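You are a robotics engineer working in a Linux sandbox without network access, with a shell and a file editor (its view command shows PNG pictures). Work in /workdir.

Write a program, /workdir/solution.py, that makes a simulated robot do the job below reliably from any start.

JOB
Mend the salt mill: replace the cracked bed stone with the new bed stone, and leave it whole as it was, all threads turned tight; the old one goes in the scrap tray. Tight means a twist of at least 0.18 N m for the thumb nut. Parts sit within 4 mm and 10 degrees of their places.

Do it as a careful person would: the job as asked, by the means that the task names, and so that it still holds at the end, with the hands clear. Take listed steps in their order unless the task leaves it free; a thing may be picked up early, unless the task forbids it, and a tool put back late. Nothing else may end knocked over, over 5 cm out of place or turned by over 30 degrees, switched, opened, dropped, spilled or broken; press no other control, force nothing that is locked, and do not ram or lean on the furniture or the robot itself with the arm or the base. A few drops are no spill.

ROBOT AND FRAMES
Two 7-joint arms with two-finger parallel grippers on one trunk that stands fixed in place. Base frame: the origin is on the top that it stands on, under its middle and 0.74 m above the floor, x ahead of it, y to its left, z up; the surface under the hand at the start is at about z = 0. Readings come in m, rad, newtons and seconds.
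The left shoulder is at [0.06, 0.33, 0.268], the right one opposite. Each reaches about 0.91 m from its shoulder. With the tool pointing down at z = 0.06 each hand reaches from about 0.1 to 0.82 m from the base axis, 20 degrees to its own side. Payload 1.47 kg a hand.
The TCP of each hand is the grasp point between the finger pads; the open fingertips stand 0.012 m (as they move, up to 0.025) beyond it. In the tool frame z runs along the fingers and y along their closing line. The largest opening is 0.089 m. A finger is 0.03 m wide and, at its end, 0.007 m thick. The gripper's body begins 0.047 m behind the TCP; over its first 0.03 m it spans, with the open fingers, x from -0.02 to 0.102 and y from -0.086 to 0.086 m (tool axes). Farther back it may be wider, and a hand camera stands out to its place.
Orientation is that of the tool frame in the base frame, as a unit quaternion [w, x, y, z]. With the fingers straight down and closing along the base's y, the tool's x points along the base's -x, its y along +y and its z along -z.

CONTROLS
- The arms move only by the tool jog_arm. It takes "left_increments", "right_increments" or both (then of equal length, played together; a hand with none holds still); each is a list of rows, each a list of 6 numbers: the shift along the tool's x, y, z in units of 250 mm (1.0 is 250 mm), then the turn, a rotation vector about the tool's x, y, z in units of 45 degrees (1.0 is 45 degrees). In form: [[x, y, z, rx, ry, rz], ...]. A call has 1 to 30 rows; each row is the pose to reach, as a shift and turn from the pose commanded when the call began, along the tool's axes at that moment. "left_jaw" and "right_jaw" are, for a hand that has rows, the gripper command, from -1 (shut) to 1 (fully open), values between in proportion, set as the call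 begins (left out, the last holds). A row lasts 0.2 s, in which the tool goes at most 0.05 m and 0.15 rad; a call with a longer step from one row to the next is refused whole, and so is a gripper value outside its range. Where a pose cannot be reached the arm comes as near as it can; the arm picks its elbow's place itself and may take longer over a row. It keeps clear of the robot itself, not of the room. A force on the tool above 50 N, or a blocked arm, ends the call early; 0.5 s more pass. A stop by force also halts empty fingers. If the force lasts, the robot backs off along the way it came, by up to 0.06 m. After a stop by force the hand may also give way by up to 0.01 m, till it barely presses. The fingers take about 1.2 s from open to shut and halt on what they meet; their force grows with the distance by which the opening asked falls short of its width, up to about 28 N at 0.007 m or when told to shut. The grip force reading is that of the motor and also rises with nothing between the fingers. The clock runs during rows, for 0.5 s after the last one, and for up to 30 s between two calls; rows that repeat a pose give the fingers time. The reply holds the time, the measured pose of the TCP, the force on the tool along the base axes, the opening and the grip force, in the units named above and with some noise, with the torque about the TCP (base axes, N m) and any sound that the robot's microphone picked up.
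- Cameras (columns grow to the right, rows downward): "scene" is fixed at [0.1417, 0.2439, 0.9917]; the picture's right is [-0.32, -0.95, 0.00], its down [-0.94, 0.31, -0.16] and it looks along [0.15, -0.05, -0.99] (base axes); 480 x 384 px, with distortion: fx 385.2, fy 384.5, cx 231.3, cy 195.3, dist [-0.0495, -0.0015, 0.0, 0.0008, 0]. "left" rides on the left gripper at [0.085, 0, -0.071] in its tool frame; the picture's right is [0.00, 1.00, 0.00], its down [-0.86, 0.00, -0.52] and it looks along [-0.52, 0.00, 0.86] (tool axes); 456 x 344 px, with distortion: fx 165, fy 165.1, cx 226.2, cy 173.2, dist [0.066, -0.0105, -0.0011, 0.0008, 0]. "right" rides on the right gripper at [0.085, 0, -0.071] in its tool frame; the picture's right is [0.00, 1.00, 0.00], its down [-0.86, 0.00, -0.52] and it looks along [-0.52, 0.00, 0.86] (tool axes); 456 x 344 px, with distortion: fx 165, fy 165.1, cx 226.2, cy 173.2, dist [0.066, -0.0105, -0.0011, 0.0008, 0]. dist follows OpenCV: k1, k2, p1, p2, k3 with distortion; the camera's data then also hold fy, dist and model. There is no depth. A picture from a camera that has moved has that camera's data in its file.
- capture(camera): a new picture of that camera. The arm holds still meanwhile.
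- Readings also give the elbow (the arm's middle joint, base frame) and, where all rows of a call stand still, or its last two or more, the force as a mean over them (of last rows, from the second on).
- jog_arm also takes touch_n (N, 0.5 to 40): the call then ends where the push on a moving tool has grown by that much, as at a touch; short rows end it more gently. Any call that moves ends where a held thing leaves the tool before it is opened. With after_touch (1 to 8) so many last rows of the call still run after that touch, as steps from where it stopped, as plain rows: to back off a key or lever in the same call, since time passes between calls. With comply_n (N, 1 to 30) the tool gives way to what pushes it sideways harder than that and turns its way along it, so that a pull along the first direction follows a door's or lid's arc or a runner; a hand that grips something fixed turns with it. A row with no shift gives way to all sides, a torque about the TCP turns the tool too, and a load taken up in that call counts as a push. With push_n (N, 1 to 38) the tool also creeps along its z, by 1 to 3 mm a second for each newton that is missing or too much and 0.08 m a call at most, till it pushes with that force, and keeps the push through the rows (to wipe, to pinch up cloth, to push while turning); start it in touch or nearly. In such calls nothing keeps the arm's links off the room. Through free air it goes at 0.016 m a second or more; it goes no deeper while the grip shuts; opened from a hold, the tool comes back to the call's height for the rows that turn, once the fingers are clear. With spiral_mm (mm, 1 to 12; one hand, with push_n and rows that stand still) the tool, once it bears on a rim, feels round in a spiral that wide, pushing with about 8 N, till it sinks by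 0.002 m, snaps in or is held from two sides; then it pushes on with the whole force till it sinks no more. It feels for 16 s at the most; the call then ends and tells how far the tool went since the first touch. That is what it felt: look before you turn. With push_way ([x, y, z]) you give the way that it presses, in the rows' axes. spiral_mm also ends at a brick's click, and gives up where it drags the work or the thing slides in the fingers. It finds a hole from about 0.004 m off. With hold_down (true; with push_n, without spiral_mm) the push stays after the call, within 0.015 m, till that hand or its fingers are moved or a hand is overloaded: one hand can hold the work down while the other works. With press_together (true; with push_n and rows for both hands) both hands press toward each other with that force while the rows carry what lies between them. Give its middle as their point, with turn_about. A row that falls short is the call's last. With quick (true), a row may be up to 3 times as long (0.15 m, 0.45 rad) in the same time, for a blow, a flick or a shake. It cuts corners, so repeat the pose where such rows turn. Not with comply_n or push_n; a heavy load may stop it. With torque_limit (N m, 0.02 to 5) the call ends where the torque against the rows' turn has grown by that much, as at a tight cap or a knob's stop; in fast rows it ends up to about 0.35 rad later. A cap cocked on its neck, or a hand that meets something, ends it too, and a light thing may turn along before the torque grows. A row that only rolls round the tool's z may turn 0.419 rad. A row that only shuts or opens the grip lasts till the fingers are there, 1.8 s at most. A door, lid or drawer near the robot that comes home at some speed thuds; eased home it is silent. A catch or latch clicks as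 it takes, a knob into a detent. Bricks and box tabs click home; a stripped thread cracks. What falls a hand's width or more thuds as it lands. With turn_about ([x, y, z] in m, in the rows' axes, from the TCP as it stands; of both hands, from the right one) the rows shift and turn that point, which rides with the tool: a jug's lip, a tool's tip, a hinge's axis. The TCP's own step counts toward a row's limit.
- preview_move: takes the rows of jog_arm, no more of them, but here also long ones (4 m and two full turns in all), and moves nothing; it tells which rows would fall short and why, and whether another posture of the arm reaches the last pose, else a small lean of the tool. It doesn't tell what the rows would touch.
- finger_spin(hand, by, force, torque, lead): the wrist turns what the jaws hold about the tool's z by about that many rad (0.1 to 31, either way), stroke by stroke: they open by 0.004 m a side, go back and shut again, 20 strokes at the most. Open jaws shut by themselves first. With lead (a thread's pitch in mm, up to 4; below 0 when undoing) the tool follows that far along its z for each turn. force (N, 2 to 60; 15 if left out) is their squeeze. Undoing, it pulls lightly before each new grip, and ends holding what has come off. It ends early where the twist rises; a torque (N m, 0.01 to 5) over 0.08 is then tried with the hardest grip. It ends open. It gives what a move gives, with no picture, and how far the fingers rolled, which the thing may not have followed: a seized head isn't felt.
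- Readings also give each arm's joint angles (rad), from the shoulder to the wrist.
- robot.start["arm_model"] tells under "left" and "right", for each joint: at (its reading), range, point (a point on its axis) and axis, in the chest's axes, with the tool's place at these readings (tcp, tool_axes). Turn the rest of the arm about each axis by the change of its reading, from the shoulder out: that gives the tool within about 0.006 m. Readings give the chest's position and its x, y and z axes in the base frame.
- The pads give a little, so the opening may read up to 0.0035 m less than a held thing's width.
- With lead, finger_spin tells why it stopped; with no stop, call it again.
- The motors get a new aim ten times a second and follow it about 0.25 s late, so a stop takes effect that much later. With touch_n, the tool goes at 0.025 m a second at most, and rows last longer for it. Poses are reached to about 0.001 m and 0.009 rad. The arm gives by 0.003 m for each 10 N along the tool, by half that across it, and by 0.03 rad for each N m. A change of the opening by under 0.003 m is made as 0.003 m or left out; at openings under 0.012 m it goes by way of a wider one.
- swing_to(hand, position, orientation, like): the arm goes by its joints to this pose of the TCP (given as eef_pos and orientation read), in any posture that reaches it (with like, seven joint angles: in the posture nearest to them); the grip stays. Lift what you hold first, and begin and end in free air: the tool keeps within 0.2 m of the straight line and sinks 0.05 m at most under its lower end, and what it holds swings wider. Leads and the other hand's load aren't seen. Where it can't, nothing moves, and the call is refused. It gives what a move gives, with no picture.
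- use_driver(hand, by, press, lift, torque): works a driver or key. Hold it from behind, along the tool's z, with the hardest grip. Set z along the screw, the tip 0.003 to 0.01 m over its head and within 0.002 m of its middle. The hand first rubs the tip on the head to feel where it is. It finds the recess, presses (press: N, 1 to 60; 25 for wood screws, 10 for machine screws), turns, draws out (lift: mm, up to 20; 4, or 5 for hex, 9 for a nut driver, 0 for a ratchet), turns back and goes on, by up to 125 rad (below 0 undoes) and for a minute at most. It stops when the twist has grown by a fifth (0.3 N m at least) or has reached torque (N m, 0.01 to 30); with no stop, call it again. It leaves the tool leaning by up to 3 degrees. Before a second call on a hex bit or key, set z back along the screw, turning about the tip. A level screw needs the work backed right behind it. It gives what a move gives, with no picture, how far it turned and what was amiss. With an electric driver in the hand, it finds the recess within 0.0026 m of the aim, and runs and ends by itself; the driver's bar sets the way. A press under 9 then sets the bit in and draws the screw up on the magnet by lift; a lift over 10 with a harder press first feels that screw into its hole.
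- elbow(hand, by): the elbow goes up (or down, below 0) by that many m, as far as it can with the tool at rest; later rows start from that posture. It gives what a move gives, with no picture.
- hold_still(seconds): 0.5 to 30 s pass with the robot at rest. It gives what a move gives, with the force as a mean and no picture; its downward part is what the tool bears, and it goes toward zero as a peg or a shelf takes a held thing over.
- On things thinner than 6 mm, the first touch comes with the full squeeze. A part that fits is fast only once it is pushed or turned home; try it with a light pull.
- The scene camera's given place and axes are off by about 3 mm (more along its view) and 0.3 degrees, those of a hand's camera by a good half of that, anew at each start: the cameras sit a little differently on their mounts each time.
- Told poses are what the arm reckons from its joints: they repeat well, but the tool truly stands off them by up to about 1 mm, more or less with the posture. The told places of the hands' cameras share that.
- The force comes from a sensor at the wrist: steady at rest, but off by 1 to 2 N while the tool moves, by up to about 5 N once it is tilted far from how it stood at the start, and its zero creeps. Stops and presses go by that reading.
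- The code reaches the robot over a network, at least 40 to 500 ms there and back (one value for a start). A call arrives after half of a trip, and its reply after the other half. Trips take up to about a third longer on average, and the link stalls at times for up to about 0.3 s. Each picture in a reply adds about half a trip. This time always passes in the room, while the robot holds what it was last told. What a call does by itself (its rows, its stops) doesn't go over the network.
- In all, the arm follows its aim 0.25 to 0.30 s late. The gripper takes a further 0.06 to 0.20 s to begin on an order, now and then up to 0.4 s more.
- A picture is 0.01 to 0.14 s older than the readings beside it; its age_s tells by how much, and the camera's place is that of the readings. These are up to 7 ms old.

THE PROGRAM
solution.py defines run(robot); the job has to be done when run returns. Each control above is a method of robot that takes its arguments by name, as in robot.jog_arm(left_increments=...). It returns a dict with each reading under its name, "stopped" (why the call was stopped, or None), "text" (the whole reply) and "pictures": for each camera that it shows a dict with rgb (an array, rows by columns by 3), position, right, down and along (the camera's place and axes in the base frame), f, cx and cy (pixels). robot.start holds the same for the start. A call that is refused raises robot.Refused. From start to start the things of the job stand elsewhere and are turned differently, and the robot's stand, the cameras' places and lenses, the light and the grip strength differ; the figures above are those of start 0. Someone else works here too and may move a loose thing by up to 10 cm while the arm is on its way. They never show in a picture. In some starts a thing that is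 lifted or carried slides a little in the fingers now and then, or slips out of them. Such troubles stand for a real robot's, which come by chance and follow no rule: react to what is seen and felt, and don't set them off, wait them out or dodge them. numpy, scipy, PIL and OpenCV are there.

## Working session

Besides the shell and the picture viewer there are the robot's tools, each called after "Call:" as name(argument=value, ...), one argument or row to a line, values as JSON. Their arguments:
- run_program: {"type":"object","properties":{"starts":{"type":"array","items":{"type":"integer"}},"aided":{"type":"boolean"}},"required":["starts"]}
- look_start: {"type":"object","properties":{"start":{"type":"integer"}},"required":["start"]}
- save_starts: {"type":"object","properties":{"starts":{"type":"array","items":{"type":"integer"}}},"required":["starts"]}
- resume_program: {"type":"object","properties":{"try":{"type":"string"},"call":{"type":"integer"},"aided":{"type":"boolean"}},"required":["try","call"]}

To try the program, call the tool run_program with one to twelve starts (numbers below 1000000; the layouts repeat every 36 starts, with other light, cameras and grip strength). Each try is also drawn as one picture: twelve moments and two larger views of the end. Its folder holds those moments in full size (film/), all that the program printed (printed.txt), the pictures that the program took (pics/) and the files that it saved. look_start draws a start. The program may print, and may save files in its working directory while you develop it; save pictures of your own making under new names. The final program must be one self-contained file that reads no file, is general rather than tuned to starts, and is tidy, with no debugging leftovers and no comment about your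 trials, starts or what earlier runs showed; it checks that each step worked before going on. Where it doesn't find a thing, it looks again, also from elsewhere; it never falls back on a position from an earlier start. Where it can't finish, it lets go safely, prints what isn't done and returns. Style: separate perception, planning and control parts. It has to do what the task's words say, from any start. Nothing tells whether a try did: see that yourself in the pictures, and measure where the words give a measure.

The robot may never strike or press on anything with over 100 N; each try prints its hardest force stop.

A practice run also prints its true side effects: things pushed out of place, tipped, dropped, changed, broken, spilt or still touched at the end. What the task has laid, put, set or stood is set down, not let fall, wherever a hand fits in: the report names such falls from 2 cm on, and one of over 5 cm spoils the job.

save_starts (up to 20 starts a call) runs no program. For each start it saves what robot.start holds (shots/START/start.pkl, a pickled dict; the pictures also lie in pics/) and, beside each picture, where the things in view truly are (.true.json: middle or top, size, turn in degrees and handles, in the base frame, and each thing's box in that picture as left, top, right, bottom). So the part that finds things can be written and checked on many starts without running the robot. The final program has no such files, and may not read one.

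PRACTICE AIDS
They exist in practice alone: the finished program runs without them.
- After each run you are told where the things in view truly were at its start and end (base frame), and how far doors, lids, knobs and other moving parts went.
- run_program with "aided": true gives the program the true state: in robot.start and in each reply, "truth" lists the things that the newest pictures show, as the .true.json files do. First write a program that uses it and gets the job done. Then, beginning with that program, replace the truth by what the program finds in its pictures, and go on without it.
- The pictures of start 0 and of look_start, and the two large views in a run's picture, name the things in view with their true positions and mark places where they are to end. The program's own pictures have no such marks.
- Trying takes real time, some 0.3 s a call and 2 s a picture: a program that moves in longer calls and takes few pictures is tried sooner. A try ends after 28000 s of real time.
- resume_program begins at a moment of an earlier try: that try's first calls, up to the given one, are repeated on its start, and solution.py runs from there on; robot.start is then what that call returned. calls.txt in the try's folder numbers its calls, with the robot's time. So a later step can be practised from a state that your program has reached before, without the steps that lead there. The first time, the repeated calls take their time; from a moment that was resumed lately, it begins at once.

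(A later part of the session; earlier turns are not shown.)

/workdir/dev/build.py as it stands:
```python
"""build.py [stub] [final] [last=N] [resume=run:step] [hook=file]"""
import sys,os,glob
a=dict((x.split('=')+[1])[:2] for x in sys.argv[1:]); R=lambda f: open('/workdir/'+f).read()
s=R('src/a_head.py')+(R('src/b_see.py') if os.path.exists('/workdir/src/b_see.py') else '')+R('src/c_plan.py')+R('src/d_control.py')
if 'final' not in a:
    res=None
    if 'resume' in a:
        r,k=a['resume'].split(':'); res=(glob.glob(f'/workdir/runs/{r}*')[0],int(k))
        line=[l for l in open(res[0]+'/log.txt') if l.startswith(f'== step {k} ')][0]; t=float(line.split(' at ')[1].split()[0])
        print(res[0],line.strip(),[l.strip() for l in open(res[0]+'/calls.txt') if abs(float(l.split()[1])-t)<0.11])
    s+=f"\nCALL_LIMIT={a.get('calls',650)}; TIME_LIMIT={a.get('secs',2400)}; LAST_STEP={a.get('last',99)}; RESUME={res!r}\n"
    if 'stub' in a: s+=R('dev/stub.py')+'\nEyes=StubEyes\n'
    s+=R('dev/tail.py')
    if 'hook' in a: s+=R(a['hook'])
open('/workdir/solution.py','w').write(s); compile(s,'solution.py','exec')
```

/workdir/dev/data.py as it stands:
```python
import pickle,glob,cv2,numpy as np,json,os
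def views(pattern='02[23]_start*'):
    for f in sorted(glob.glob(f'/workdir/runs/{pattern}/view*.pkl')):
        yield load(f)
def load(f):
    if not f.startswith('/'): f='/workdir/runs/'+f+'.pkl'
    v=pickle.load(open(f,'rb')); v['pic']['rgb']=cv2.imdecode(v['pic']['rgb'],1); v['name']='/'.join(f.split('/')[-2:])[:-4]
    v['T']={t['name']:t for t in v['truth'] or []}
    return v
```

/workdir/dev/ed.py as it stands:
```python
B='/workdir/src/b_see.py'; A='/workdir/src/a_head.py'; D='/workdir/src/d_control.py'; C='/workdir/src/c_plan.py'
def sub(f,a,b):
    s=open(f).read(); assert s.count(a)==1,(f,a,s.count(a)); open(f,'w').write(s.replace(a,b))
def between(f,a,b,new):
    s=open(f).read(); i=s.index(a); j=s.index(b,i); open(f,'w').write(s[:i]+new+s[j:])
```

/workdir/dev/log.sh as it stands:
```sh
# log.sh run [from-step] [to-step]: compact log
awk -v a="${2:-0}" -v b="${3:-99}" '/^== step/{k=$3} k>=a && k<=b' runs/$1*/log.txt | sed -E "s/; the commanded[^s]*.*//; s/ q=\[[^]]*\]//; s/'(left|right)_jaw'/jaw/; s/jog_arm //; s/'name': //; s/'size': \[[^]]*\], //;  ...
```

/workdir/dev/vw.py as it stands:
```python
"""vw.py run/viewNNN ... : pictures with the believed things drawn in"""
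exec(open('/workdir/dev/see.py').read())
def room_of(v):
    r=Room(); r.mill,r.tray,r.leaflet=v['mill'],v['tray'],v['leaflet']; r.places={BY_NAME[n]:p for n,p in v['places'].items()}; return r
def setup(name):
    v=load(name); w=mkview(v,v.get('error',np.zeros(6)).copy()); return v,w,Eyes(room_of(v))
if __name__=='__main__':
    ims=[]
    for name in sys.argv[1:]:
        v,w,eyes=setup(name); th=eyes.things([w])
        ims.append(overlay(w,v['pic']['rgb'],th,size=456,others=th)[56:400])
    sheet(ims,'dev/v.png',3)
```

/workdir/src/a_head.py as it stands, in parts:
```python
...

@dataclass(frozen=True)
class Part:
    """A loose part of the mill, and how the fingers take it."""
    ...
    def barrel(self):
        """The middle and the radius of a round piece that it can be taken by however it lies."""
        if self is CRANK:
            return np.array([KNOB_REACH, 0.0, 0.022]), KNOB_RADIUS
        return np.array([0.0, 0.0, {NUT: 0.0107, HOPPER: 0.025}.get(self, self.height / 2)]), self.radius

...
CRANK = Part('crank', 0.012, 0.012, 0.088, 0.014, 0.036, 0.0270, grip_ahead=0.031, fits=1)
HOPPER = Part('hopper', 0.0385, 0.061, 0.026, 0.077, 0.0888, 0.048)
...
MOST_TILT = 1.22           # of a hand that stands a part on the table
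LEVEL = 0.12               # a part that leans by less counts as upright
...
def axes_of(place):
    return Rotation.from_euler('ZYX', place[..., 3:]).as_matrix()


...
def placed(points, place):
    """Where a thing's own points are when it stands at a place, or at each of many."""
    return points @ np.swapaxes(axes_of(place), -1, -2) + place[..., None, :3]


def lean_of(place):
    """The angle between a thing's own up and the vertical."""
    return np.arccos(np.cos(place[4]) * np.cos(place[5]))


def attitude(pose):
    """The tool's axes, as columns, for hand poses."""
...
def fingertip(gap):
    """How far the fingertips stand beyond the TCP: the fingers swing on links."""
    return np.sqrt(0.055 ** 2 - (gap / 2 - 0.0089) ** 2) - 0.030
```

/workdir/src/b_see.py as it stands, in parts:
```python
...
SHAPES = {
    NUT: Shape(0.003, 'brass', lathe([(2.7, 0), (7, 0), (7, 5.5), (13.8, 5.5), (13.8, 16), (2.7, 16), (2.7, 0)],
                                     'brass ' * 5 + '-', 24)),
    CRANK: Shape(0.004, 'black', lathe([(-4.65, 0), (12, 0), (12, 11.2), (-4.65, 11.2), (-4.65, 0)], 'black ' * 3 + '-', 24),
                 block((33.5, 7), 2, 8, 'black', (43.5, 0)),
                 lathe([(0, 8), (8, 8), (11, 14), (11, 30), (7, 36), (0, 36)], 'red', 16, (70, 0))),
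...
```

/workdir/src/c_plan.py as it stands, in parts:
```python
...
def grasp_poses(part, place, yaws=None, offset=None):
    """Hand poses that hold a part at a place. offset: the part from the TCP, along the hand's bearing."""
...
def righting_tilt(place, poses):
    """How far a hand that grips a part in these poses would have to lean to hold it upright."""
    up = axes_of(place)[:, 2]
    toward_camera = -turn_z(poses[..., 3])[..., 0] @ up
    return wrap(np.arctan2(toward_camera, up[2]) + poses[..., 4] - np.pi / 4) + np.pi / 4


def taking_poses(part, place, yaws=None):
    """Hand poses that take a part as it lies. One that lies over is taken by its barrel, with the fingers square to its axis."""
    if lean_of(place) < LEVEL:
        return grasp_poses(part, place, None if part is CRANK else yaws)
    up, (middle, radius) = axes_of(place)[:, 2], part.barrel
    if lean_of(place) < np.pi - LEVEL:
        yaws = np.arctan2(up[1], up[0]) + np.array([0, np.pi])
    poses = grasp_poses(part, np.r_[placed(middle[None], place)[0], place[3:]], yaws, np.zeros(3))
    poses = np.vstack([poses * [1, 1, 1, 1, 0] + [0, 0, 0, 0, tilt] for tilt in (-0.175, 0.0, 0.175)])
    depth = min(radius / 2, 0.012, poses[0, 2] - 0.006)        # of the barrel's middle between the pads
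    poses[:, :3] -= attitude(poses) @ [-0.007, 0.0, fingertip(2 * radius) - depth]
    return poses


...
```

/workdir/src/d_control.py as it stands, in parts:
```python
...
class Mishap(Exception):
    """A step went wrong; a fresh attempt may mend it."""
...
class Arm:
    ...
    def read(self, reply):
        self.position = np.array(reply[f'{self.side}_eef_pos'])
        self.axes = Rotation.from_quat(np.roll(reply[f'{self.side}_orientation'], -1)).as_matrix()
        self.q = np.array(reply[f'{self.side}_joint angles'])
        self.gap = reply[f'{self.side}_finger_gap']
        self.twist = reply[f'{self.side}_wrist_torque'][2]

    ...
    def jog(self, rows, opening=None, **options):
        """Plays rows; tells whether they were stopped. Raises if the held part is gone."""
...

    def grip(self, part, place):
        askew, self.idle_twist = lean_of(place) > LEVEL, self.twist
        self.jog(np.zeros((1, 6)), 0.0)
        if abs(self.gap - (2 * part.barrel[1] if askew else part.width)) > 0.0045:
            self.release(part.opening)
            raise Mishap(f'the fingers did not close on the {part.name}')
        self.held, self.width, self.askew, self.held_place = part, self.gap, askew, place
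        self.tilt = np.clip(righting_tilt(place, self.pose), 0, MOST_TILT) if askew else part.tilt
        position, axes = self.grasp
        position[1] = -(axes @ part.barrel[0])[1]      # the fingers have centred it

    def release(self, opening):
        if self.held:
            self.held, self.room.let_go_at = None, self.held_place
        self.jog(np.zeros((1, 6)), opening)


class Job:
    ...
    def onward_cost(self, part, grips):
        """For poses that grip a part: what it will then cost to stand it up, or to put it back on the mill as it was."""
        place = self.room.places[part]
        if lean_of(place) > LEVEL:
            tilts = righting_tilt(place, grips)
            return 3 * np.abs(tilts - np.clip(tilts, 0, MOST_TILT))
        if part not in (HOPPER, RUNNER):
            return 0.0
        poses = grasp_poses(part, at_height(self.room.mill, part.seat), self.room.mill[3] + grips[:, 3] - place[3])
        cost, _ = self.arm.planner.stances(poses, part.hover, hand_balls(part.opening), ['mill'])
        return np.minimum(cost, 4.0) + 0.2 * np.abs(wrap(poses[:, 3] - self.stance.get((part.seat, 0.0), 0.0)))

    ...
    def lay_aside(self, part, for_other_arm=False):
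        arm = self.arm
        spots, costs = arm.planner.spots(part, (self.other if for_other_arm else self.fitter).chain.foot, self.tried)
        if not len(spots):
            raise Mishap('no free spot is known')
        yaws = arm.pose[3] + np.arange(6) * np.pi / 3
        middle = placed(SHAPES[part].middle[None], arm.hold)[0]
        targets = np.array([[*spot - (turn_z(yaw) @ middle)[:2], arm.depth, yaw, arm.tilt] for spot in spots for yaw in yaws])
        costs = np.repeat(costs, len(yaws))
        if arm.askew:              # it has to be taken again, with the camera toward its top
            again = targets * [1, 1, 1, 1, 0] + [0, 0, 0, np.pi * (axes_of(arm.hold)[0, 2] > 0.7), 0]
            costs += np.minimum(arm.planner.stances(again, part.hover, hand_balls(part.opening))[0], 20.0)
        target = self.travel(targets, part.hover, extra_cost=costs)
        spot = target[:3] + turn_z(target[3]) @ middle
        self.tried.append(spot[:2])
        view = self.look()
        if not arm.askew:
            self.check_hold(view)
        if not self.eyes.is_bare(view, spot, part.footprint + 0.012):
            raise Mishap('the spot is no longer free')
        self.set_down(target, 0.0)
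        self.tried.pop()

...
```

View /workdir/runs/045_start127/film.png

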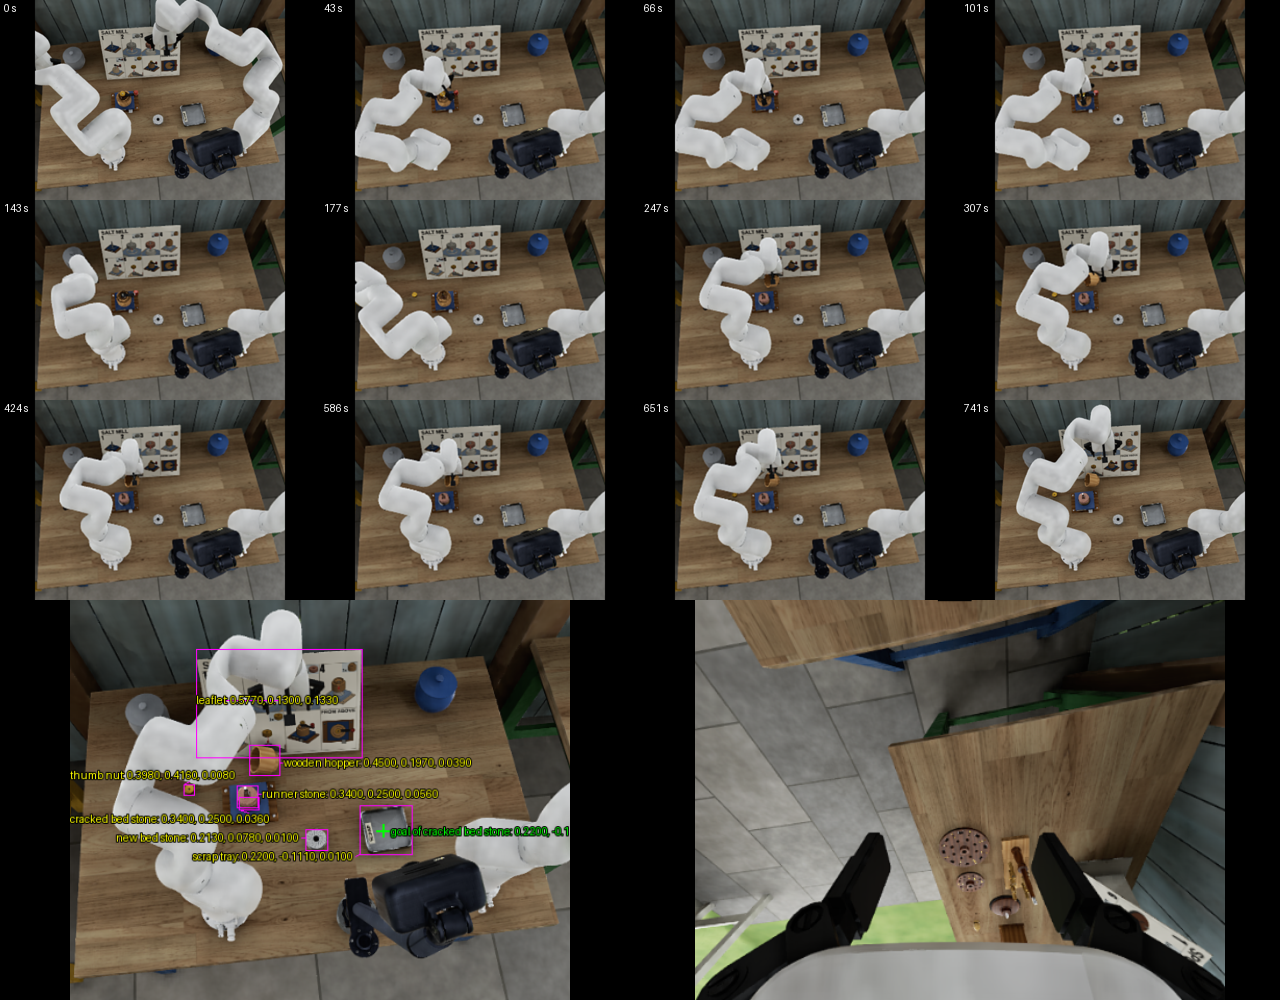

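```bash
cd /workdir && bash dev/log.sh 045_start127 4 4 | head -75 | cut -c1-180; bash dev/log.sh 045_start125 6 6 | grep find
```

```text
== step 4 take the hopper off at 175.8 s, real 255 s, cpu 21 s, calls 84
   180.1 l n=12 {jaw: 1.0} p=[0.3411, 0.2511, 0.1752] yaw=-180 F=[0.2, 0.0, 0.1] Tz=0.01 g=0.0887
   181.6 l n=1  p=[0.3414, 0.2508, 0.1407] yaw=-180 F=[0.0, -0.3, 0.2] Tz=0.01 g=0.0887
   185.4 l n=14 {'touch_n': 5.0} p=[0.3411, 0.2514, 0.0736] yaw=-180 F=[-0.1, -0.1, 0.3] Tz=0.0 g=0.0887
   187.6 l n=1 {jaw: -1.0} p=[0.3411, 0.2513, 0.074] yaw=-180 F=[-0.2, 0.0, 0.9] Tz=0.01 g=0.0768
   190.3 l n=9  p=[0.3414, 0.2518, 0.1761] yaw=-180 F=[-0.1, -0.1, -0.3] Tz=0.0 g=0.0768
   194.4 l n=8  p=[0.3608, 0.0552, 0.176] yaw=120 F=[0.2, -0.2, 0.3] Tz=0.0 g=0.0228 heard: thud row 8 (left hand): the held thing left the tool
   196.7 l n=1 {jaw: 1.0} p=[0.3608, 0.0553, 0.176] yaw=120 F=[0.0, -0.2, 0.4] Tz=0.0 g=0.0887
Mishap: the hopper left the fingers.
   197.8 l n=1 {jaw: 1.0} p=[0.3608, 0.0553, 0.176] yaw=120 F=[0.0, -0.2, 0.3] Tz=0.01 g=0.0887
        view 9
      find_fallen hopper -> None ev 0.50 1.6s
      find_fallen hopper -> [445.1, 246.4, 38.5, 22.1, 0.0, 90.0] ev 0.77 1.8s
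   206.7 l n=16 {jaw: -1.0} p=[0.453, 0.209, 0.1757] yaw=-0 F=[-0.2, -0.1, 0.2] Tz=0.0 g=0.0
   208.4 l n=1  p=[0.4526, 0.209, 0.1712] yaw=-0 F=[-0.3, -0.4, 0.2] Tz=0.0 g=0.0
   212.5 l n=21 {'touch_n': 2.0} p=[0.4525, 0.2084, 0.1014] yaw=-0 F=[-0.1, -0.1, 0.7] Tz=0.0 g=0.0 row 16 (left hand): TOUCH
   215.4 l n=10 {'push_n': 4.0} p=[0.433, 0.1617, 0.0934] yaw=0 F=[-0.1, -0.1, 0.3] Tz=0.0 g=0.0
   216.8 l n=2  p=[0.4329, 0.1621, 0.1758] yaw=-0 F=[-0.2, -0.1, -0.1] Tz=0.0 g=0.0
   219.2 l n=1 {jaw: 1.0} p=[0.4331, 0.162, 0.1764] yaw=-0 F=[0.0, -0.1, 0.2] Tz=0.0 g=0.0887
        view 10
      find_fallen hopper -> [434.9, 245.7, 39.0, 21.8, 2.5, 89.5] ev 0.74 1.7s
   224.0 l n=4 {jaw: -1.0} p=[0.4459, 0.2079, 0.1762] yaw=30 F=[-0.2, -0.4, 0.2] Tz=0.0 g=0.0
   225.5 l n=1  p=[0.4464, 0.2076, 0.1724] yaw=30 F=[-0.1, -0.2, 0.2] Tz=0.0 g=0.0
   229.8 l n=22 {'touch_n': 2.0} p=[0.4468, 0.2071, 0.1001] yaw=30 F=[-0.2, -0.3, 0.4] Tz=0.0 g=0.0 row 17 (left hand): TOUCH
   232.8 l n=10 {'push_n': 4.0} p=[0.4467, 0.1575, 0.0959] yaw=30 F=[-0.2, -0.2, 0.3] Tz=0.0 g=0.0
   234.2 l n=2  p=[0.446, 0.1575, 0.1748] yaw=30 F=[-0.6, 0.2, -0.1] Tz=0.01 g=0.0
   236.5 l n=1 {jaw: 1.0} p=[0.4464, 0.1571, 0.1759] yaw=30 F=[-0.2, -0.2, 0.3] Tz=0.0 g=0.0887
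        view 11
      find_fallen hopper -> [451.8, 224.4, 40.5, 17.5, 0.8, 107.6] ev 0.66 1.7s
   241.3 l n=4 {jaw: -1.0} p=[0.4573, 0.187, 0.1759] yaw=0 F=[-0.2, -0.3, 0.3] Tz=0.0 g=0.0
   243.1 l n=1  p=[0.4562, 0.1871, 0.1714] yaw=0 F=[-0.1, -0.2, 0.2] Tz=0.0 g=0.0
   247.2 l n=21 {'touch_n': 2.0} p=[0.4579, 0.1873, 0.1046] yaw=-0 F=[-0.4, -0.4, 1.5] Tz=0.0 g=0.0 row 16 (left hand): TOUCH
   250.1 l n=10 {'push_n': 4.0} p=[0.4388, 0.1413, 0.0898] yaw=-0 F=[0.0, -0.2, 0.0] Tz=0.0 g=0.0
   251.4 l n=2  p=[0.4382, 0.1411, 0.1766] yaw=-0 F=[-0.5, 0.0, -0.4] Tz=0.0 g=0.0
   253.8 l n=1 {jaw: 1.0} p=[0.4387, 0.1411, 0.1768] yaw=-0 F=[-0.2, -0.1, 0.2] Tz=0.0 g=0.0887
        view 12
      find_fallen hopper -> [455.7, 221.3, 38.5, 2.7, 0.0, 90.0] ev 0.61 2.4s
   259.2 l n=1 {jaw: -1.0} p=[0.4529, 0.1814, 0.1763] yaw=-0 F=[-0.1, -0.4, 0.2] Tz=0.0 g=0.0112
   260.7 l n=1  p=[0.4535, 0.1815, 0.1719] yaw=-0 F=[-0.1, -0.3, 0.3] Tz=0.01 g=0.0
   264.9 l n=22 {'touch_n': 2.0} p=[0.453, 0.1814, 0.1013] yaw=-0 F=[-0.1, -0.4, 0.5] Tz=0.0 g=0.0 row 16 (left hand): TOUCH
   267.9 l n=10 {'push_n': 4.0} p=[0.4341, 0.1354, 0.0868] yaw=-0 F=[0.1, -0.4, 0.0] Tz=0.02 g=0.0
   269.4 l n=2  p=[0.4339, 0.1358, 0.1765] yaw=-0 F=[-0.2, -0.4, 0.3] Tz=0.01 g=0.0
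   272.0 l n=1 {jaw: 1.0} p=[0.4343, 0.1363, 0.1761] yaw=-0 F=[-0.2, -0.4, 0.2] Tz=0.0 g=0.0887
        view 13
      find_fallen hopper -> [454.6, 221.4, 38.5, -4.8, 0.0, 90.0] ev 0.56 1.7s
   276.9 l n=2 {jaw: -1.0} p=[0.4483, 0.1817, 0.1759] yaw=-0 F=[-0.1, -0.2, 0.1] Tz=0.01 g=0.0
   278.4 l n=1  p=[0.4487, 0.1816, 0.1716] yaw=-0 F=[-0.2, -0.1, 0.5] Tz=0.02 g=0.0
   282.8 l n=22 {'touch_n': 2.0} p=[0.4491, 0.1822, 0.1023] yaw=-0 F=[-0.1, -0.4, 1.3] Tz=0.01 g=0.0 row 17 (left hand): TOUCH
   285.8 l n=10 {'push_n': 4.0} p=[0.4294, 0.1357, 0.0875] yaw=-0 F=[-0.1, -0.1, 0.1] Tz=0.01 g=0.0
   287.3 l n=2  p=[0.4293, 0.1361, 0.1765] yaw=0 F=[-0.1, -0.2, 0.1] Tz=0.01 g=0.0
   289.6 l n=1 {jaw: 1.0} p=[0.4294, 0.1361, 0.1762] yaw=-0 F=[-0.1, -0.2, 0.1] Tz=0.01 g=0.0887
        view 14
      find_fallen hopper -> [455.4, 220.5, 38.5, 353.2, 0.0, 90.0] ev 0.56 1.6s
Mishap: the hopper could not be reached.
   294.6 l n=2 {jaw: -1.0} p=[0.4483, 0.181, 0.176] yaw=-0 F=[-0.2, -0.2, 0.1] Tz=0.01 g=0.0
   296.1 l n=1  p=[0.4482, 0.181, 0.1719] yaw=0 F=[-0.5, 0.0, 0.1] Tz=0.01 g=0.0
   300.4 l n=22 {'touch_n': 2.0} p=[0.4487, 0.18, 0.1018] yaw=0 F=[-0.1, -0.5, 0.8] Tz=0.01 g=0.0 row 17 (left hand): TOUCH
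   303.4 l n=10 {'push_n': 4.0} p=[0.4291, 0.1334, 0.0865] yaw=-0 F=[-0.1, -0.3, 0.1] Tz=0.01 g=0.0
   304.8 l n=2  p=[0.4292, 0.1347, 0.1759] yaw=-0 F=[0.1, -0.2, -0.2] Tz=0.01 g=0.0
   307.2 l n=1 {jaw: 1.0} p=[0.4296, 0.1343, 0.1759] yaw=-0 F=[-0.1, -0.1, 0.1] Tz=0.01 g=0.0887
        view 15
      find_fallen hopper -> [455.7, 220.2, 38.5, 7.6, 0.0, 90.0] ev 0.62 1.7s
   312.1 l n=2 {jaw: -1.0} p=[0.4531, 0.1836, 0.1757] yaw=0 F=[0.1, -0.2, 0.2] Tz=0.0 g=0.0
   313.7 l n=1  p=[0.4535, 0.1836, 0.171] yaw=0 F=[0.0, -0.2, 0.2] Tz=0.01 g=0.0
   317.8 l n=21 {'touch_n': 2.0} p=[0.4531, 0.1829, 0.1022] yaw=0 F=[0.0, -0.3, 0.3] Tz=0.01 g=0.0 row 16 (left hand): TOUCH
   320.7 l n=10 {'push_n': 4.0} p=[0.4173, 0.1481, 0.0876] yaw=0 F=[-0.1, -0.2, 0.1] Tz=0.02 g=0.0
   322.0 l n=2  p=[0.4175, 0.1475, 0.1757] yaw=0 F=[-0.1, -0.3, 0.0] Tz=0.01 g=0.0
   324.4 l n=1 {jaw: 1.0} p=[0.4178, 0.1473, 0.1756] yaw=0 F=[-0.1, -0.2, 0.2] Tz=0.01 g=0.0884
        view 16
      find_fallen hopper -> [459.3, 222.3, 38.5, 349.5, 0.0, 90.0] ev 0.57 2.4s
   329.9 l n=2 {jaw: -1.0} p=[0.451, 0.1835, 0.1754] yaw=0 F=[-0.1, -0.1, 0.1] Tz=0.01 g=0.0014
   331.8 l n=1  p=[0.4507, 0.1823, 0.171] yaw=-0 F=[-0.1, -0.1, 0.2] Tz=0.01 g=0.0
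   335.9 l n=21 {'touch_n': 2.0} p=[0.4499, 0.1823, 0.1018] yaw=-0 F=[0.0, -0.4, 0.9] Tz=0.01 g=0.0 row 16 (left hand): TOUCH
   338.7 l n=10 {'push_n': 4.0} p=[0.4305, 0.1361, 0.0861] yaw=-0 F=[-0.1, -0.1, 0.2] Tz=0.01 g=0.0
   340.1 l n=2  p=[0.4302, 0.1357, 0.1762] yaw=0 F=[-0.1, 0.1, 0.0] Tz=0.01 g=0.0
      find cracked bed stone -> [338.4, -171.7, 4.0, -152.0, 0.0, 0.0] ev 0.89 0.1s
```

```bash
cd /workdir && cp -r src /tmp/src_v4 && cat dev/h_drop.py dev/h_drag.py dev/pl.py; grep -n "" runs/045_start127/calls.txt | sed -n 88,100p
```

```text
DROPS = dict(rng=None, done=set())
_jog = Arm.jog
def jog(self, rows, opening=None, **options):
    rng = DROPS['rng']; key = DEV['step']
    if self.held and not options and opening is None and len(rows) >= 4 and key not in DROPS['done'] and self.held not in DEV['job'].room.places and any(w in key for w in DROP_IN) and rng.random() < 0.6:
        k = int(rng.integers(2, len(rows)))
        if _jog(self, rows[:k], None): return True
        DROPS['done'].add(key); part = self.held
        print('DROP', part.name, (self.held_place[:3] * 1000).round(0))
        step = rows[k] - rows[k - 1]; step[3:] = 0; step[2] = 0; gap = self.gap
        self.order('jog_arm', **{f'{self.side}_increments': [(0.5 * step).tolist(), (1.0 * step).tolist()], f'{self.side}_jaw': float(min(1, 2 * (gap + 0.012) / FULL_OPENING - 1))})
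        self.aim = self.position, self.axes
        return _jog(self, np.zeros((1, 6)), 0.0)
    return _jog(self, rows, opening, **options)
Arm.jog = jog
def HOOK(job):
    DROPS['rng'] = np.random.default_rng(int(abs(job.arm.position[0]) * 1e6 + time.time()) % 100000)
DROP_IN = ('thumb nut', 'crank', 'stone')

_close_in = Job.close_in
DRAGGED = set()
def close_in(self, part):
    if part not in DRAGGED and DEV['step'].startswith(('fit', 'screw')):
        DRAGGED.add(part); was = self.room.places[part].copy(); way = self.arm.planner.way_out(part, was[:3])
        self.drag(part); now = self.room.places[part]
        print('DRAG', part.name, (way * 1000).round(0), ((now - was)[:3] * 1000).round(0), np.degrees(lean_of(now)).round(0))
    return _close_in(self, part)
Job.close_in = close_in
exec(open('/workdir/dev/vw.py').read().split("if __name__")[0])
def planner_of(name):
    v=load(name); st=pickle.load(open('/workdir/runs/'+name.split('/')[0]+'/start.pkl','rb')); room=room_of(v)
    ch={s:Chain(st['arm_model'][s],np.array(st['chest position'])) for s in('left','right')}
    room.feet=[c.foot for c in ch.values()]; room.resting_arm=v['balls'][len(v['balls'])//2:]
    return v,room,Planner(ch[v['camera']],room)
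def why(pl,targets,hand,ignore):
    Q=pl.chain.postures(targets)
    for k in range(len(targets)):
        print(targets[k].round(3))
        for q in Q[:,k]:
            if np.isnan(q).any(): print('   no ik'); continue
            b=pl.chain.balls(q[None],hand)[0]; S=pl.room.solids(ignore); d=distance_to(S,b); i,j=np.unravel_index(d.argmin(),d.shape)
            print('  ',q.round(2),'margin %.2f'%np.minimum(q-pl.chain.low,pl.chain.high-q).min(),'gap %.3f'%pl.room.clearance(b,ignore),'ball',i,'solid',j,np.round(S[j],2),'%.3f'%d.min())
88:88 181.6 s jog_arm
89:89 185.4 s jog_arm
90:90 187.6 s jog_arm
91:91 190.3 s jog_arm
92:92 191.5 s preview_move
93:93 194.4 s jog_arm
94:94 196.7 s jog_arm
95:95 197.8 s jog_arm
96:96 198.2 s capture
97:97 202.6 s preview_move
98:98 206.7 s jog_arm
99:99 207.2 s preview_move
100:100 208.4 s jog_arm
```

```bash
cd /workdir && python3 - <<'E'
exec(open('dev/ed.py').read())
between(C,'def taking_poses(','@dataclass\nclass Way','''def is_endwise(place, poses):
    """Whether the fingers close along a part's axis in these poses."""
    return np.abs(attitude(poses)[..., 1] @ axes_of(place)[:, 2]) > 0.7


def taking_poses(part, place, yaws=None):
    """Hand poses that take a part as it lies. One that lies over is taken by its barrel, or by its two ends."""
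    if lean_of(place) < LEVEL:
        return grasp_poses(part, place, None if part is CRANK else yaws)

    def poses_about(middle, yaws, width, depth, behind):
        """depth, behind: of the middle, from the fingertips and from the pads' centre line."""
        poses = grasp_poses(part, np.r_[placed(middle[None], place)[0], place[3:]], yaws, np.zeros(3))
        poses = np.vstack([poses * [1, 1, 1, 1, 0] + [0, 0, 0, 0, tilt] for tilt in (-0.175, 0.0, 0.175)])
        poses[:, :3] -= attitude(poses) @ [-behind, 0.0, fingertip(width) - min(depth, poses[0, 2] - 0.006)]
        return poses
    up, (middle, radius) = axes_of(place)[:, 2], part.barrel
    if lean_of(place) < np.pi - LEVEL:
        yaws = np.arctan2(up[1], up[0]) + np.array([0, np.pi])
    poses = poses_about(middle, yaws, 2 * radius, min(radius / 2, 0.012), 0.007)
    if part is CRANK or abs(up[2]) > 0.35:
        return poses
    return np.vstack([poses, poses_about(SHAPES[part].middle, yaws + np.pi / 2, part.height, 0.028 - radius, 0.0)])


''')
between(D,'    def grip(self, part, place):','    def release(self, opening):','''    def grip(self, part, place):
        askew, self.idle_twist = lean_of(place) > LEVEL, self.twist
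        middle, width, self.tilt = part.barrel[0], part.width, part.tilt
        if is_endwise(place, self.pose):
            middle, width, self.tilt = SHAPES[part].middle, part.height, 0.0
        elif askew:
            width, self.tilt = 2 * part.barrel[1], np.clip(righting_tilt(place, self.pose), 0, MOST_TILT)
        self.jog(np.zeros((1, 6)), 0.0)
        if abs(self.gap - width) > 0.0045:
            self.release(part.opening)
            raise Mishap(f'the fingers did not close on the {part.name}')
        self.held, self.width, self.askew, self.held_place = part, self.gap, askew, place
        position, axes = self.grasp
        position[1] = -(axes @ middle)[1]      # the fingers have centred it

''')
sub(D,"            return 3 * np.abs(tilts - np.clip(tilts, 0, MOST_TILT))","            return np.where(is_endwise(place, grips), 8.0, 3 * np.abs(tilts - np.clip(tilts, 0, MOST_TILT)))")
sub(D,"""            again = targets * [1, 1, 1, 1, 0] + [0, 0, 0, np.pi * (axes_of(arm.hold)[0, 2] > 0.7), 0]
""","""            ahead, aside, _ = axes_of(arm.hold)[:, 2]
            again = targets * [1, 1, 1, 1, 0] + [0, 0, 0, np.arctan2(-aside, 0.3 - ahead), 0]
""")
E
cat > dev/h_tmp.py <<'E'

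def HOOK(job):
    job.room.places.pop(HOPPER, None); job.room.let_go_at = np.array([0.36, 0.12, 0.12, 0, 0, 0.]); job.arm.held = None
    job.arm.read(job.robot.start); job.arm.aim = job.arm.position, job.arm.axes
E
python3 dev/build.py resume=045_start127:4 hook=dev/h_tmp.py last=5
```

```text
/workdir/runs/045_start127 == step 4 take the hopper off at 175.8 s, real 255 s, cpu 21 s, calls 84 ['84 175.8 s jog_arm']
```

Call:
resume_program(
  try="045_start127",
  call=94,
  aided=true,
)

```text
start 127: the program ran to its end; ended at 475 s after 190 calls; force stops 0; side effects: none; picture: runs/046_start127/film.png
truly, at the start (base frame, m): new bed stone middle [0.213, 0.078, 0.01], turned 8.0 degrees; runner stone middle [0.34, 0.25, 0.056], turned -90.0 degrees; wooden hopper middle [0.34, 0.25, 0.057], turned -90.0 degrees; mill crank middle [0.34, 0.215, 0.106], turned -90.0 degrees; thumb nut middle [0.34, 0.25, 0.108], turned -90.0 degrees; scrap top [0.22, -0.111, 0.004], turned 4.0 degrees; leaflet middle [0.576, 0.13, 0.133], turned -92.0 degrees; scrap tray middle [0.22, -0.111, 0.01], turned 4.0 degrees; salt crock middle [0.62, 0.52, 0.059], turned -90.0 degrees
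truly, at the end (base frame, m): new bed stone middle [0.213, 0.078, 0.01], turned 8.0 degrees; runner stone middle [0.34, 0.25, 0.056], turned -90.0 degrees; wooden hopper middle [0.385, -0.191, 0.039], turned -34.0 degrees; mill crank middle [0.338, 0.546, 0.018], turned -90.0 degrees; thumb nut middle [0.398, 0.416, 0.008], turned -43.0 degrees; cracked bed stone middle [0.34, 0.25, 0.036], turned -90.0 degrees; scrap top [0.22, -0.111, 0.004], turned 4.0 degrees; scrap tray middle [0.22, -0.111, 0.01], turned 4.0 degrees; leaflet middle [0.577, 0.13, 0.133], turned -92.0 degrees
[take the hoppe 255] Mishap: the hopper could not be reached.
[take the hoppe 306] Mishap: the hopper could not be reached.
[take the hoppe 357] Mishap: the hopper could not be reached.
[take the hoppe 412] Mishap: the spot is no longer free.
[take the hoppe 416] Mishap: the spot is no longer free.
[take the hoppe 421] Mishap: the spot is no longer free.
[take the hoppe 425] Mishap: the spot is no longer free.
[take the hoppe 429] Mishap: the spot is no longer free.
[take the hoppe 434] Mishap: the spot is no longer free.
[take the hoppe 439] Mishap: the spot is no longer free.
[take the hoppe 443] Mishap: the spot is no longer free.
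[take the hoppe 447] Mishap: the spot is no longer free.
[take the hoppe 452] Mishap: the spot is no longer free.
[take the hoppe 459] Mishap: the spot is no longer free.
[take the hoppe 475] Not done: take the hopper off
```

```bash
cd /workdir && bash dev/log.sh 046_start127 4 4 | head -42 | cut -c1-170; echo ...; bash dev/log.sh 046_start127 4 4 | awk '$1>385 && $1<422 || /is_bare/' | head -40 | cut -c1-170
```

```text
== step 4 take the hopper off at 0.0 s, real 0 s, cpu 1 s, calls 0
   197.8 l n=1 {jaw: 1.0} p=[0.3607, 0.0552, 0.1759] yaw=120 F=[-0.1, -0.2, 0.3] Tz=0.0 g=0.0887
        view 1
      find_fallen hopper -> [445.1, 246.3, 38.5, 21.9, 0.0, 90.0] ev 0.76 2.6s
   205.3 l n=13 {jaw: 1.0} p=[0.4516, 0.2157, 0.1761] yaw=22 F=[-0.1, -0.3, 0.2] Tz=0.01 g=0.0887
        view 2
      find_fallen hopper -> [446.2, 247.3, 38.5, 20.4, 0.0, 90.0] ev 0.77 1.6s
   209.2 l n=1  p=[0.4521, 0.2164, 0.1397] yaw=20 F=[0.0, -0.1, 0.3] Tz=0.01 g=0.0887
   211.9 l n=9 {'touch_n': 5.0} p=[0.4515, 0.2167, 0.099] yaw=20 F=[-0.1, -0.1, 0.5] Tz=0.01 g=0.0887
        view 3
      find_fallen hopper -> [462.9, 203.7, 38.5, 201.1, 0.0, 90.0] ev 0.59 2.1s
   215.9 l n=2  p=[0.4512, 0.2167, 0.1754] yaw=20 F=[-0.2, -0.3, -0.3] Tz=0.02 g=0.0887
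   217.8 l n=1 {jaw: 1.0} p=[0.447, 0.2302, 0.176] yaw=21 F=[0.0, -0.4, 0.3] Tz=0.02 g=0.0887
   219.5 l n=1  p=[0.447, 0.2301, 0.1401] yaw=21 F=[-0.2, -0.1, 0.4] Tz=0.0 g=0.0887
   222.3 l n=9 {'touch_n': 5.0} p=[0.447, 0.2309, 0.0984] yaw=21 F=[0.1, -0.2, 0.4] Tz=0.02 g=0.0887
        view 4
      find_fallen hopper -> [446.2, 247.5, 38.5, 20.8, 0.0, 90.0] ev 0.79 1.5s
   225.9 l n=2  p=[0.4466, 0.2305, 0.1761] yaw=21 F=[0.0, -0.2, 0.4] Tz=0.01 g=0.0887
   227.7 l n=1 {jaw: 1.0} p=[0.4526, 0.217, 0.1759] yaw=21 F=[-0.1, -0.2, 0.2] Tz=0.01 g=0.0887
   229.5 l n=1  p=[0.4512, 0.2173, 0.1388] yaw=21 F=[-0.1, -0.3, 0.3] Tz=0.01 g=0.0887
   232.0 l n=8 {'touch_n': 5.0} p=[0.4515, 0.2172, 0.0993] yaw=21 F=[-0.2, -0.2, 0.4] Tz=0.02 g=0.0887
        view 5
      find_fallen hopper -> [463.2, 203.7, 38.5, 201.1, 0.0, 90.0] ev 0.58 1.5s
   235.6 l n=2  p=[0.4519, 0.217, 0.1763] yaw=21 F=[-0.2, -0.2, 0.4] Tz=0.01 g=0.0887
   237.3 l n=1 {jaw: 1.0} p=[0.4472, 0.2299, 0.176] yaw=21 F=[-0.2, -0.3, 0.2] Tz=0.02 g=0.0887
   238.9 l n=1  p=[0.4474, 0.2306, 0.1387] yaw=21 F=[-0.1, -0.2, -0.1] Tz=0.02 g=0.0887
   241.4 l n=8 {'touch_n': 5.0} p=[0.4476, 0.2298, 0.0993] yaw=21 F=[-0.1, 0.0, 0.3] Tz=0.01 g=0.0887
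        view 6
      find_fallen hopper -> [446.1, 247.3, 38.5, 20.8, 0.0, 90.0] ev 0.79 1.5s
   244.9 l n=2  p=[0.4474, 0.2302, 0.1768] yaw=21 F=[0.0, -0.4, 0.2] Tz=0.01 g=0.0887
   246.8 l n=1 {jaw: 1.0} p=[0.4516, 0.2174, 0.1763] yaw=21 F=[-0.2, -0.1, 0.2] Tz=0.01 g=0.0887
   248.6 l n=1  p=[0.4519, 0.2169, 0.1392] yaw=21 F=[-0.2, -0.2, 0.1] Tz=0.01 g=0.0887
   251.3 l n=9 {'touch_n': 5.0} p=[0.4514, 0.2167, 0.0992] yaw=21 F=[-0.1, -0.3, 0.3] Tz=0.02 g=0.0887
        view 7
      find_fallen hopper -> [463.0, 203.6, 38.5, 201.2, 0.0, 90.0] ev 0.59 2.0s
   255.4 l n=2  p=[0.4516, 0.2167, 0.1758] yaw=21 F=[0.0, -0.3, 0.1] Tz=0.01 g=0.0887
Mishap: the hopper could not be reached.
   257.2 l n=1 {jaw: 1.0} p=[0.4475, 0.2304, 0.1757] yaw=21 F=[-0.1, -0.1, 0.1] Tz=0.01 g=0.0887
        view 8
      find_fallen hopper -> [446.3, 247.2, 38.5, 20.5, 0.0, 90.0] ev 0.80 1.7s
   261.2 l n=1  p=[0.4523, 0.2168, 0.1389] yaw=21 F=[-0.1, -0.3, 0.5] Tz=0.02 g=0.0887
   263.8 l n=8 {'touch_n': 5.0} p=[0.4518, 0.2167, 0.0986] yaw=21 F=[0.0, -0.1, 0.3] Tz=0.02 g=0.0887
...
      is_bare -> True ev 0.00 0.0s
   386.1 l n=16 {'touch_n': 3.0} p=[0.3617, 0.0544, 0.0685] yaw=21 F=[-0.4, 0.1, 0.6] Tz=0.02 g=0.0605 row 16 (left hand): TOUCH
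   387.9 l n=1 {jaw: 1.0} p=[0.3618, 0.0543, 0.0685] yaw=21 F=[-0.2, -0.1, 0.1] Tz=0.02 g=0.0887
   389.4 l n=3  p=[0.3618, 0.0552, 0.1764] yaw=21 F=[0.0, -0.2, 0.5] Tz=0.02 g=0.0887
   393.4 l n=12 {jaw: 1.0} p=[0.3631, 0.052, 0.1765] yaw=111 F=[0.0, -0.3, 0.4] Tz=0.01 g=0.0887
   397.9 l n=2  p=[0.3572, 0.0505, 0.1109] yaw=111 F=[-0.1, -0.4, 0.2] Tz=0.02 g=0.0887
   400.4 l n=8 {'touch_n': 5.0} p=[0.3567, 0.0515, 0.0712] yaw=110 F=[-0.2, -0.3, 0.2] Tz=0.01 g=0.0887
   403.2 l n=1  p=[0.3549, 0.0578, 0.0716] yaw=110 F=[-0.3, -0.1, 0.2] Tz=0.01 g=0.0887
   405.4 l n=6 {'touch_n': 5.0} p=[0.3547, 0.0578, 0.0415] yaw=110 F=[-0.1, 0.0, 0.1] Tz=0.02 g=0.0887
   407.6 l n=1 {jaw: -1.0} p=[0.3547, 0.0578, 0.042] yaw=110 F=[-0.1, 0.1, 0.6] Tz=0.02 g=0.0762
   409.5 l n=5  p=[0.3547, 0.0579, 0.1752] yaw=110 F=[-0.4, 0.0, -0.5] Tz=0.01 g=0.0762
   412.3 l n=2  p=[0.3657, 0.0436, 0.1762] yaw=110 F=[-0.3, -0.1, -0.6] Tz=0.01 g=0.0762
      is_bare -> False ev 0.00 0.0s
   416.0 l n=1  p=[0.3651, 0.007, 0.1757] yaw=110 F=[-0.2, -0.1, -0.3] Tz=0.01 g=0.0762
      is_bare -> False ev 0.00 0.0s
   421.1 l n=8  p=[0.3775, 0.0704, 0.1756] yaw=50 F=[-0.1, -0.2, -0.3] Tz=0.02 g=0.0762
      is_bare -> False ev 0.00 0.0s
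      is_bare -> False ev 0.00 0.0s
      is_bare -> False ev 0.00 0.0s
      is_bare -> False ev 0.00 0.0s
      is_bare -> False ev 0.00 0.0s
      is_bare -> False ev 0.00 0.0s
      is_bare -> False ev 0.00 0.0s
      is_bare -> False ev 0.00 0.0s
      is_bare -> False ev 0.00 0.0s
```

```bash
cd /workdir && export OMP_NUM_THREADS=1 OPENBLAS_NUM_THREADS=1 && bash dev/log.sh 046_start127 4 4 | grep -A1 "view" | grep -v "^--" | paste - - | tail -22 | cut -c1-140; python3 dev/vw.py 046_start127/view00{3,4} 046_start127/view02{1,3,4,5}
```

```text
        view 14	      find_fallen hopper -> [446.5, 247.2, 38.5, 20.4, 0.0, 90.0] ev 0.79 1.7s
        view 15	      find_fallen hopper -> [463.0, 203.7, 38.5, 200.9, 0.0, 90.0] ev 0.59 1.7s
        view 16	      find_fallen hopper -> [445.9, 247.3, 38.5, 20.9, 0.0, 90.0] ev 0.79 1.6s
        view 17	      find_fallen hopper -> [463.1, 203.9, 38.5, 201.2, 0.0, 90.0] ev 0.58 1.7s
        view 18	      find_fallen hopper -> [446.0, 247.4, 38.5, 20.8, 0.0, 90.0] ev 0.78 1.6s
        view 19	      find_fallen hopper -> [463.1, 203.9, 38.5, 201.3, 0.0, 90.0] ev 0.59 1.6s
        view 20	      find_fallen hopper -> [446.3, 247.2, 38.5, 20.4, 0.0, 90.0] ev 0.79 1.6s
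        view 21	      find_fallen hopper -> [446.5, 247.5, 38.5, 20.7, 0.0, 90.0] ev 0.75 1.6s
        view 22	      is_bare -> True ev 0.00 0.0s
        view 23	      find_fallen hopper -> [345.7, 81.7, 38.5, 20.6, 0.0, 90.0] ev 0.74 1.7s
        view 24	      find_fallen hopper -> [360.8, 41.2, 38.5, 200.1, 0.0, 90.0] ev 0.52 1.1s
        view 25	      is_bare -> False ev 0.00 0.0s
        view 26	      is_bare -> False ev 0.00 0.0s
        view 27	      is_bare -> False ev 0.00 0.0s
        view 28	      is_bare -> False ev 0.00 0.0s
        view 29	      is_bare -> False ev 0.00 0.0s
        view 30	      is_bare -> False ev 0.00 0.0s
        view 31	      is_bare -> False ev 0.00 0.0s
        view 32	      is_bare -> False ev 0.00 0.0s
        view 33	      is_bare -> False ev 0.00 0.0s
        view 34	      is_bare -> False ev 0.00 0.0s
        view 35	      is_bare -> False ev 0.00 0.0s
```

View /workdir/dev/v.png

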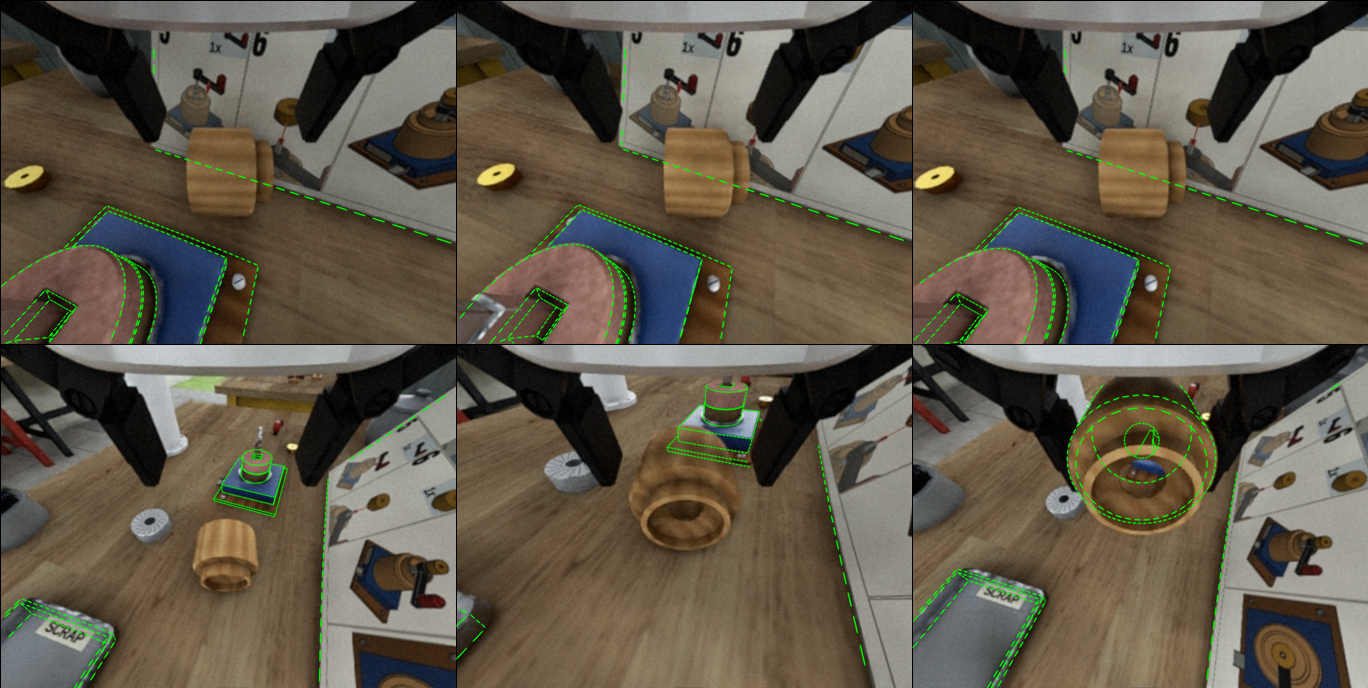

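```bash
cd /workdir && cat dev/t14.py dev/see.py | cut -c1-260
```

```text
exec(open('/workdir/dev/vw.py').read().split("if __name__")[0])
ims=[]; R=float(os.environ.get('R',0.16))
for name in sys.argv[1:]:
    v,w,eyes=setup(name); part=next(p for p in TRUE_NAME if p.name in v['step']); sh=SHAPES[part]; eyes.room.places.pop(part,None); o=eyes.things([w],sh)
    if v['held']: continue
    p=v['pose']; near=np.r_[p[:2]+(0.15*turn_z(p[3])[:2,0] if p[2]>0.25 else 0),0,0,0,0]; t0=time.time(); b=eyes.find_fallen(part,w,near,R)
    print(name[:3],name[-3:],part.name[:7],'z %.2f'%v['pose'][2],'->',None if b is None else ((placed(sh.middle[None],b)[0]*1000).round(0).tolist(),'up',axes_of(b)[:,2].round(2).tolist(),round(float(evidence(sh,b,[w],o)),2)),'%.1fs'%(time.time()-t0))
    ims.append(overlay(w,v['pic']['rgb'],[(sh,b)] if b is not None and not os.environ.get('RAW') else [],near[:3] if b is None else placed(sh.middle[None],b)[0],max(0.025,part.footprint*1.6),200))
sheet(ims,'dev/v.png',7)
import sys,time,warnings; sys.path.insert(0,'/workdir/dev'); warnings.simplefilter('ignore')
exec(open('/workdir/src/a_head.py').read()+open('/workdir/src/b_see.py').read()+open('/workdir/src/c_plan.py').read())
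from data import *
from cam import sheet,proj
np.set_printoptions(precision=3,suppress=True,linewidth=200)
TRUE_NAME = {NUT: 'thumb nut', CRANK: 'mill crank', HOPPER: 'wooden hopper', RUNNER: 'runner stone', OLD_STONE: 'cracked bed stone', NEW_STONE: 'new bed stone'}
BY_NAME={p.name:p for p in TRUE_NAME}
def true_place(t, part=None):
    p = np.array([*t['centre'], np.radians(t['yaw']),0,0]); p[2] -= t['size'][2] / 2
    if part is CRANK:
        tl = np.radians(t['tilt']); p[:2] -= (0.0345 + 0.018 * np.sin(tl)) * turn_z(p[3])[:2, 0]; p[2] += 0.0345 * np.sin(tl); p[4]=tl
    if t['name']=='leaflet': p[3]+=np.pi/2; p[:2]-=0.0965*turn_z(p[3])[:2,0]
    return p
def hand_of(pose,gap): return fingers(gap),place_of(pose[:3],attitude(pose))
def mkview(v,error=None):
    return View(v['pic'],np.zeros(6) if error is None else error,v['balls'],hand_of(v['pose'],v['gap']) if v['camera']!='scene' else None,v['held'] and (SHAPES[BY_NAME[v['held']]],np.r_[v['held_place'],0,0][:6]))
def overlay(view,rgb,things,centre=None,half=None,size=400,others=(),edges=True,gamma=1.0,flip=True):
    if centre is None: uv=view.size/2; r=view.size[0]/2
    else:
        uv=view.pixels(np.array(centre,float)); r=np.linalg.norm(view.pixels(centre+half*view.told[1][:,0])-uv)
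    s=size/2/r; sg=-1 if view.focal[0]<250 and flip else 1; M=np.array([[sg*s,0,size/2-sg*s*uv[0]],[0,sg*s,size/2-sg*s*uv[1]]]); im=cv2.warpAffine(rgb,M,(size,size),flags=cv2.INTER_CUBIC)
    im=(255*(im/255.)**gamma).astype(np.uint8)
    to=lambda p: tuple(np.round((M@np.r_[p,1])*16).clip(-1e6,1e6).astype(int).tolist())
    for shape,place in things:
        m=view.outline(shape,place,[o for o in others if o[0] is not shape])
        for a,d in zip(shape.marks[m],shape.runs[m]):
            p=view.pixels(placed(np.array([a-0.3*d,a+0.3*d]),place)); cv2.line(im,to(p[0]),to(p[1]),(0,255,0),1,cv2.LINE_AA,4)
    return im
def lift(z): return np.array([0,0,z,0,0,0.])
def others_of(v,skip=None):
    o=[(SHAPES[BY_NAME[n]],np.r_[p,0,0][:6]) for n,p in v['places'].items() if BY_NAME[n] is not skip]
    if v['held'] and BY_NAME[v['held']] is not skip: o.append((SHAPES[BY_NAME[v['held']]],np.r_[v['held_place'],0,0][:6]))
    return o
def shot(s):
    st=pickle.load(open(f'/workdir/shots/{s}/start.pkl','rb')); T={}
    for f in glob.glob(f'/workdir/shots/{s}/pics/*.true.json'): T.update({t['name']:t for t in json.load(open(f))['things']})
    chest=np.array(st['chest position']); balls=[]; hands={}
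    for side in ('left','right'):
        c=Chain(st['arm_model'][side],chest); balls.append(c.balls(np.array(st[side+'_joint angles'])[None],hand_balls(0.0888))[0])
        balls.append(np.array([[*c.foot,z,0.06] for z in (0.02,0.08,0.14,0.2,0.26)]))
        hands[side]=fingers(0.0888),place_of(st[side+'_eef_pos'],Rotation.from_quat(np.roll(st[side+'_orientation'],-1)).as_matrix())
    balls.append(np.array([[0,0,0.03,0.04],[0.05,0,0.1,0.025],[0,0,0.1,0.03],[-0.08,0,0.1,0.03]]+[[-0.25*(z-0.11),0,z,0.018] for z in np.arange(0.14,0.9,0.03)]))
    balls=np.vstack(balls)
    return st,T,[View(p,np.zeros(6),balls,hands.get(c)) for c,p in st['pictures'].items()]
RUNS=sorted({f.split('/')[-2] for f in glob.glob('/workdir/runs/02[23]*/view001.pkl')})
MOUNT_SLACK=np.diag([0.002]*3+[0.004]*3)
FLAT=np.eye(6)[[0,1,3]]
GAUGE=Shape(0.004,'blue',*BASE.bodies,*SHAPES[NUT].raised(NUT.seat))
def calibrate(V):
    C=[v for v in V if v['caller'][-2]=='get_ready']; err=np.zeros(6); W=[mkview(v,err) for v in C]
    m=np.r_[C[0]['mill'],0,0][:6]; o=[(SHAPES[p],m+lift(p.seat)) for p in (CRANK,HOPPER)]
    r=fit(GAUGE,m,FLAT*[[0.01],[0.01],[0.05]],W,o,(6,4,3,2,2),MOUNT_SLACK)
    return err,r,m,W,C
```

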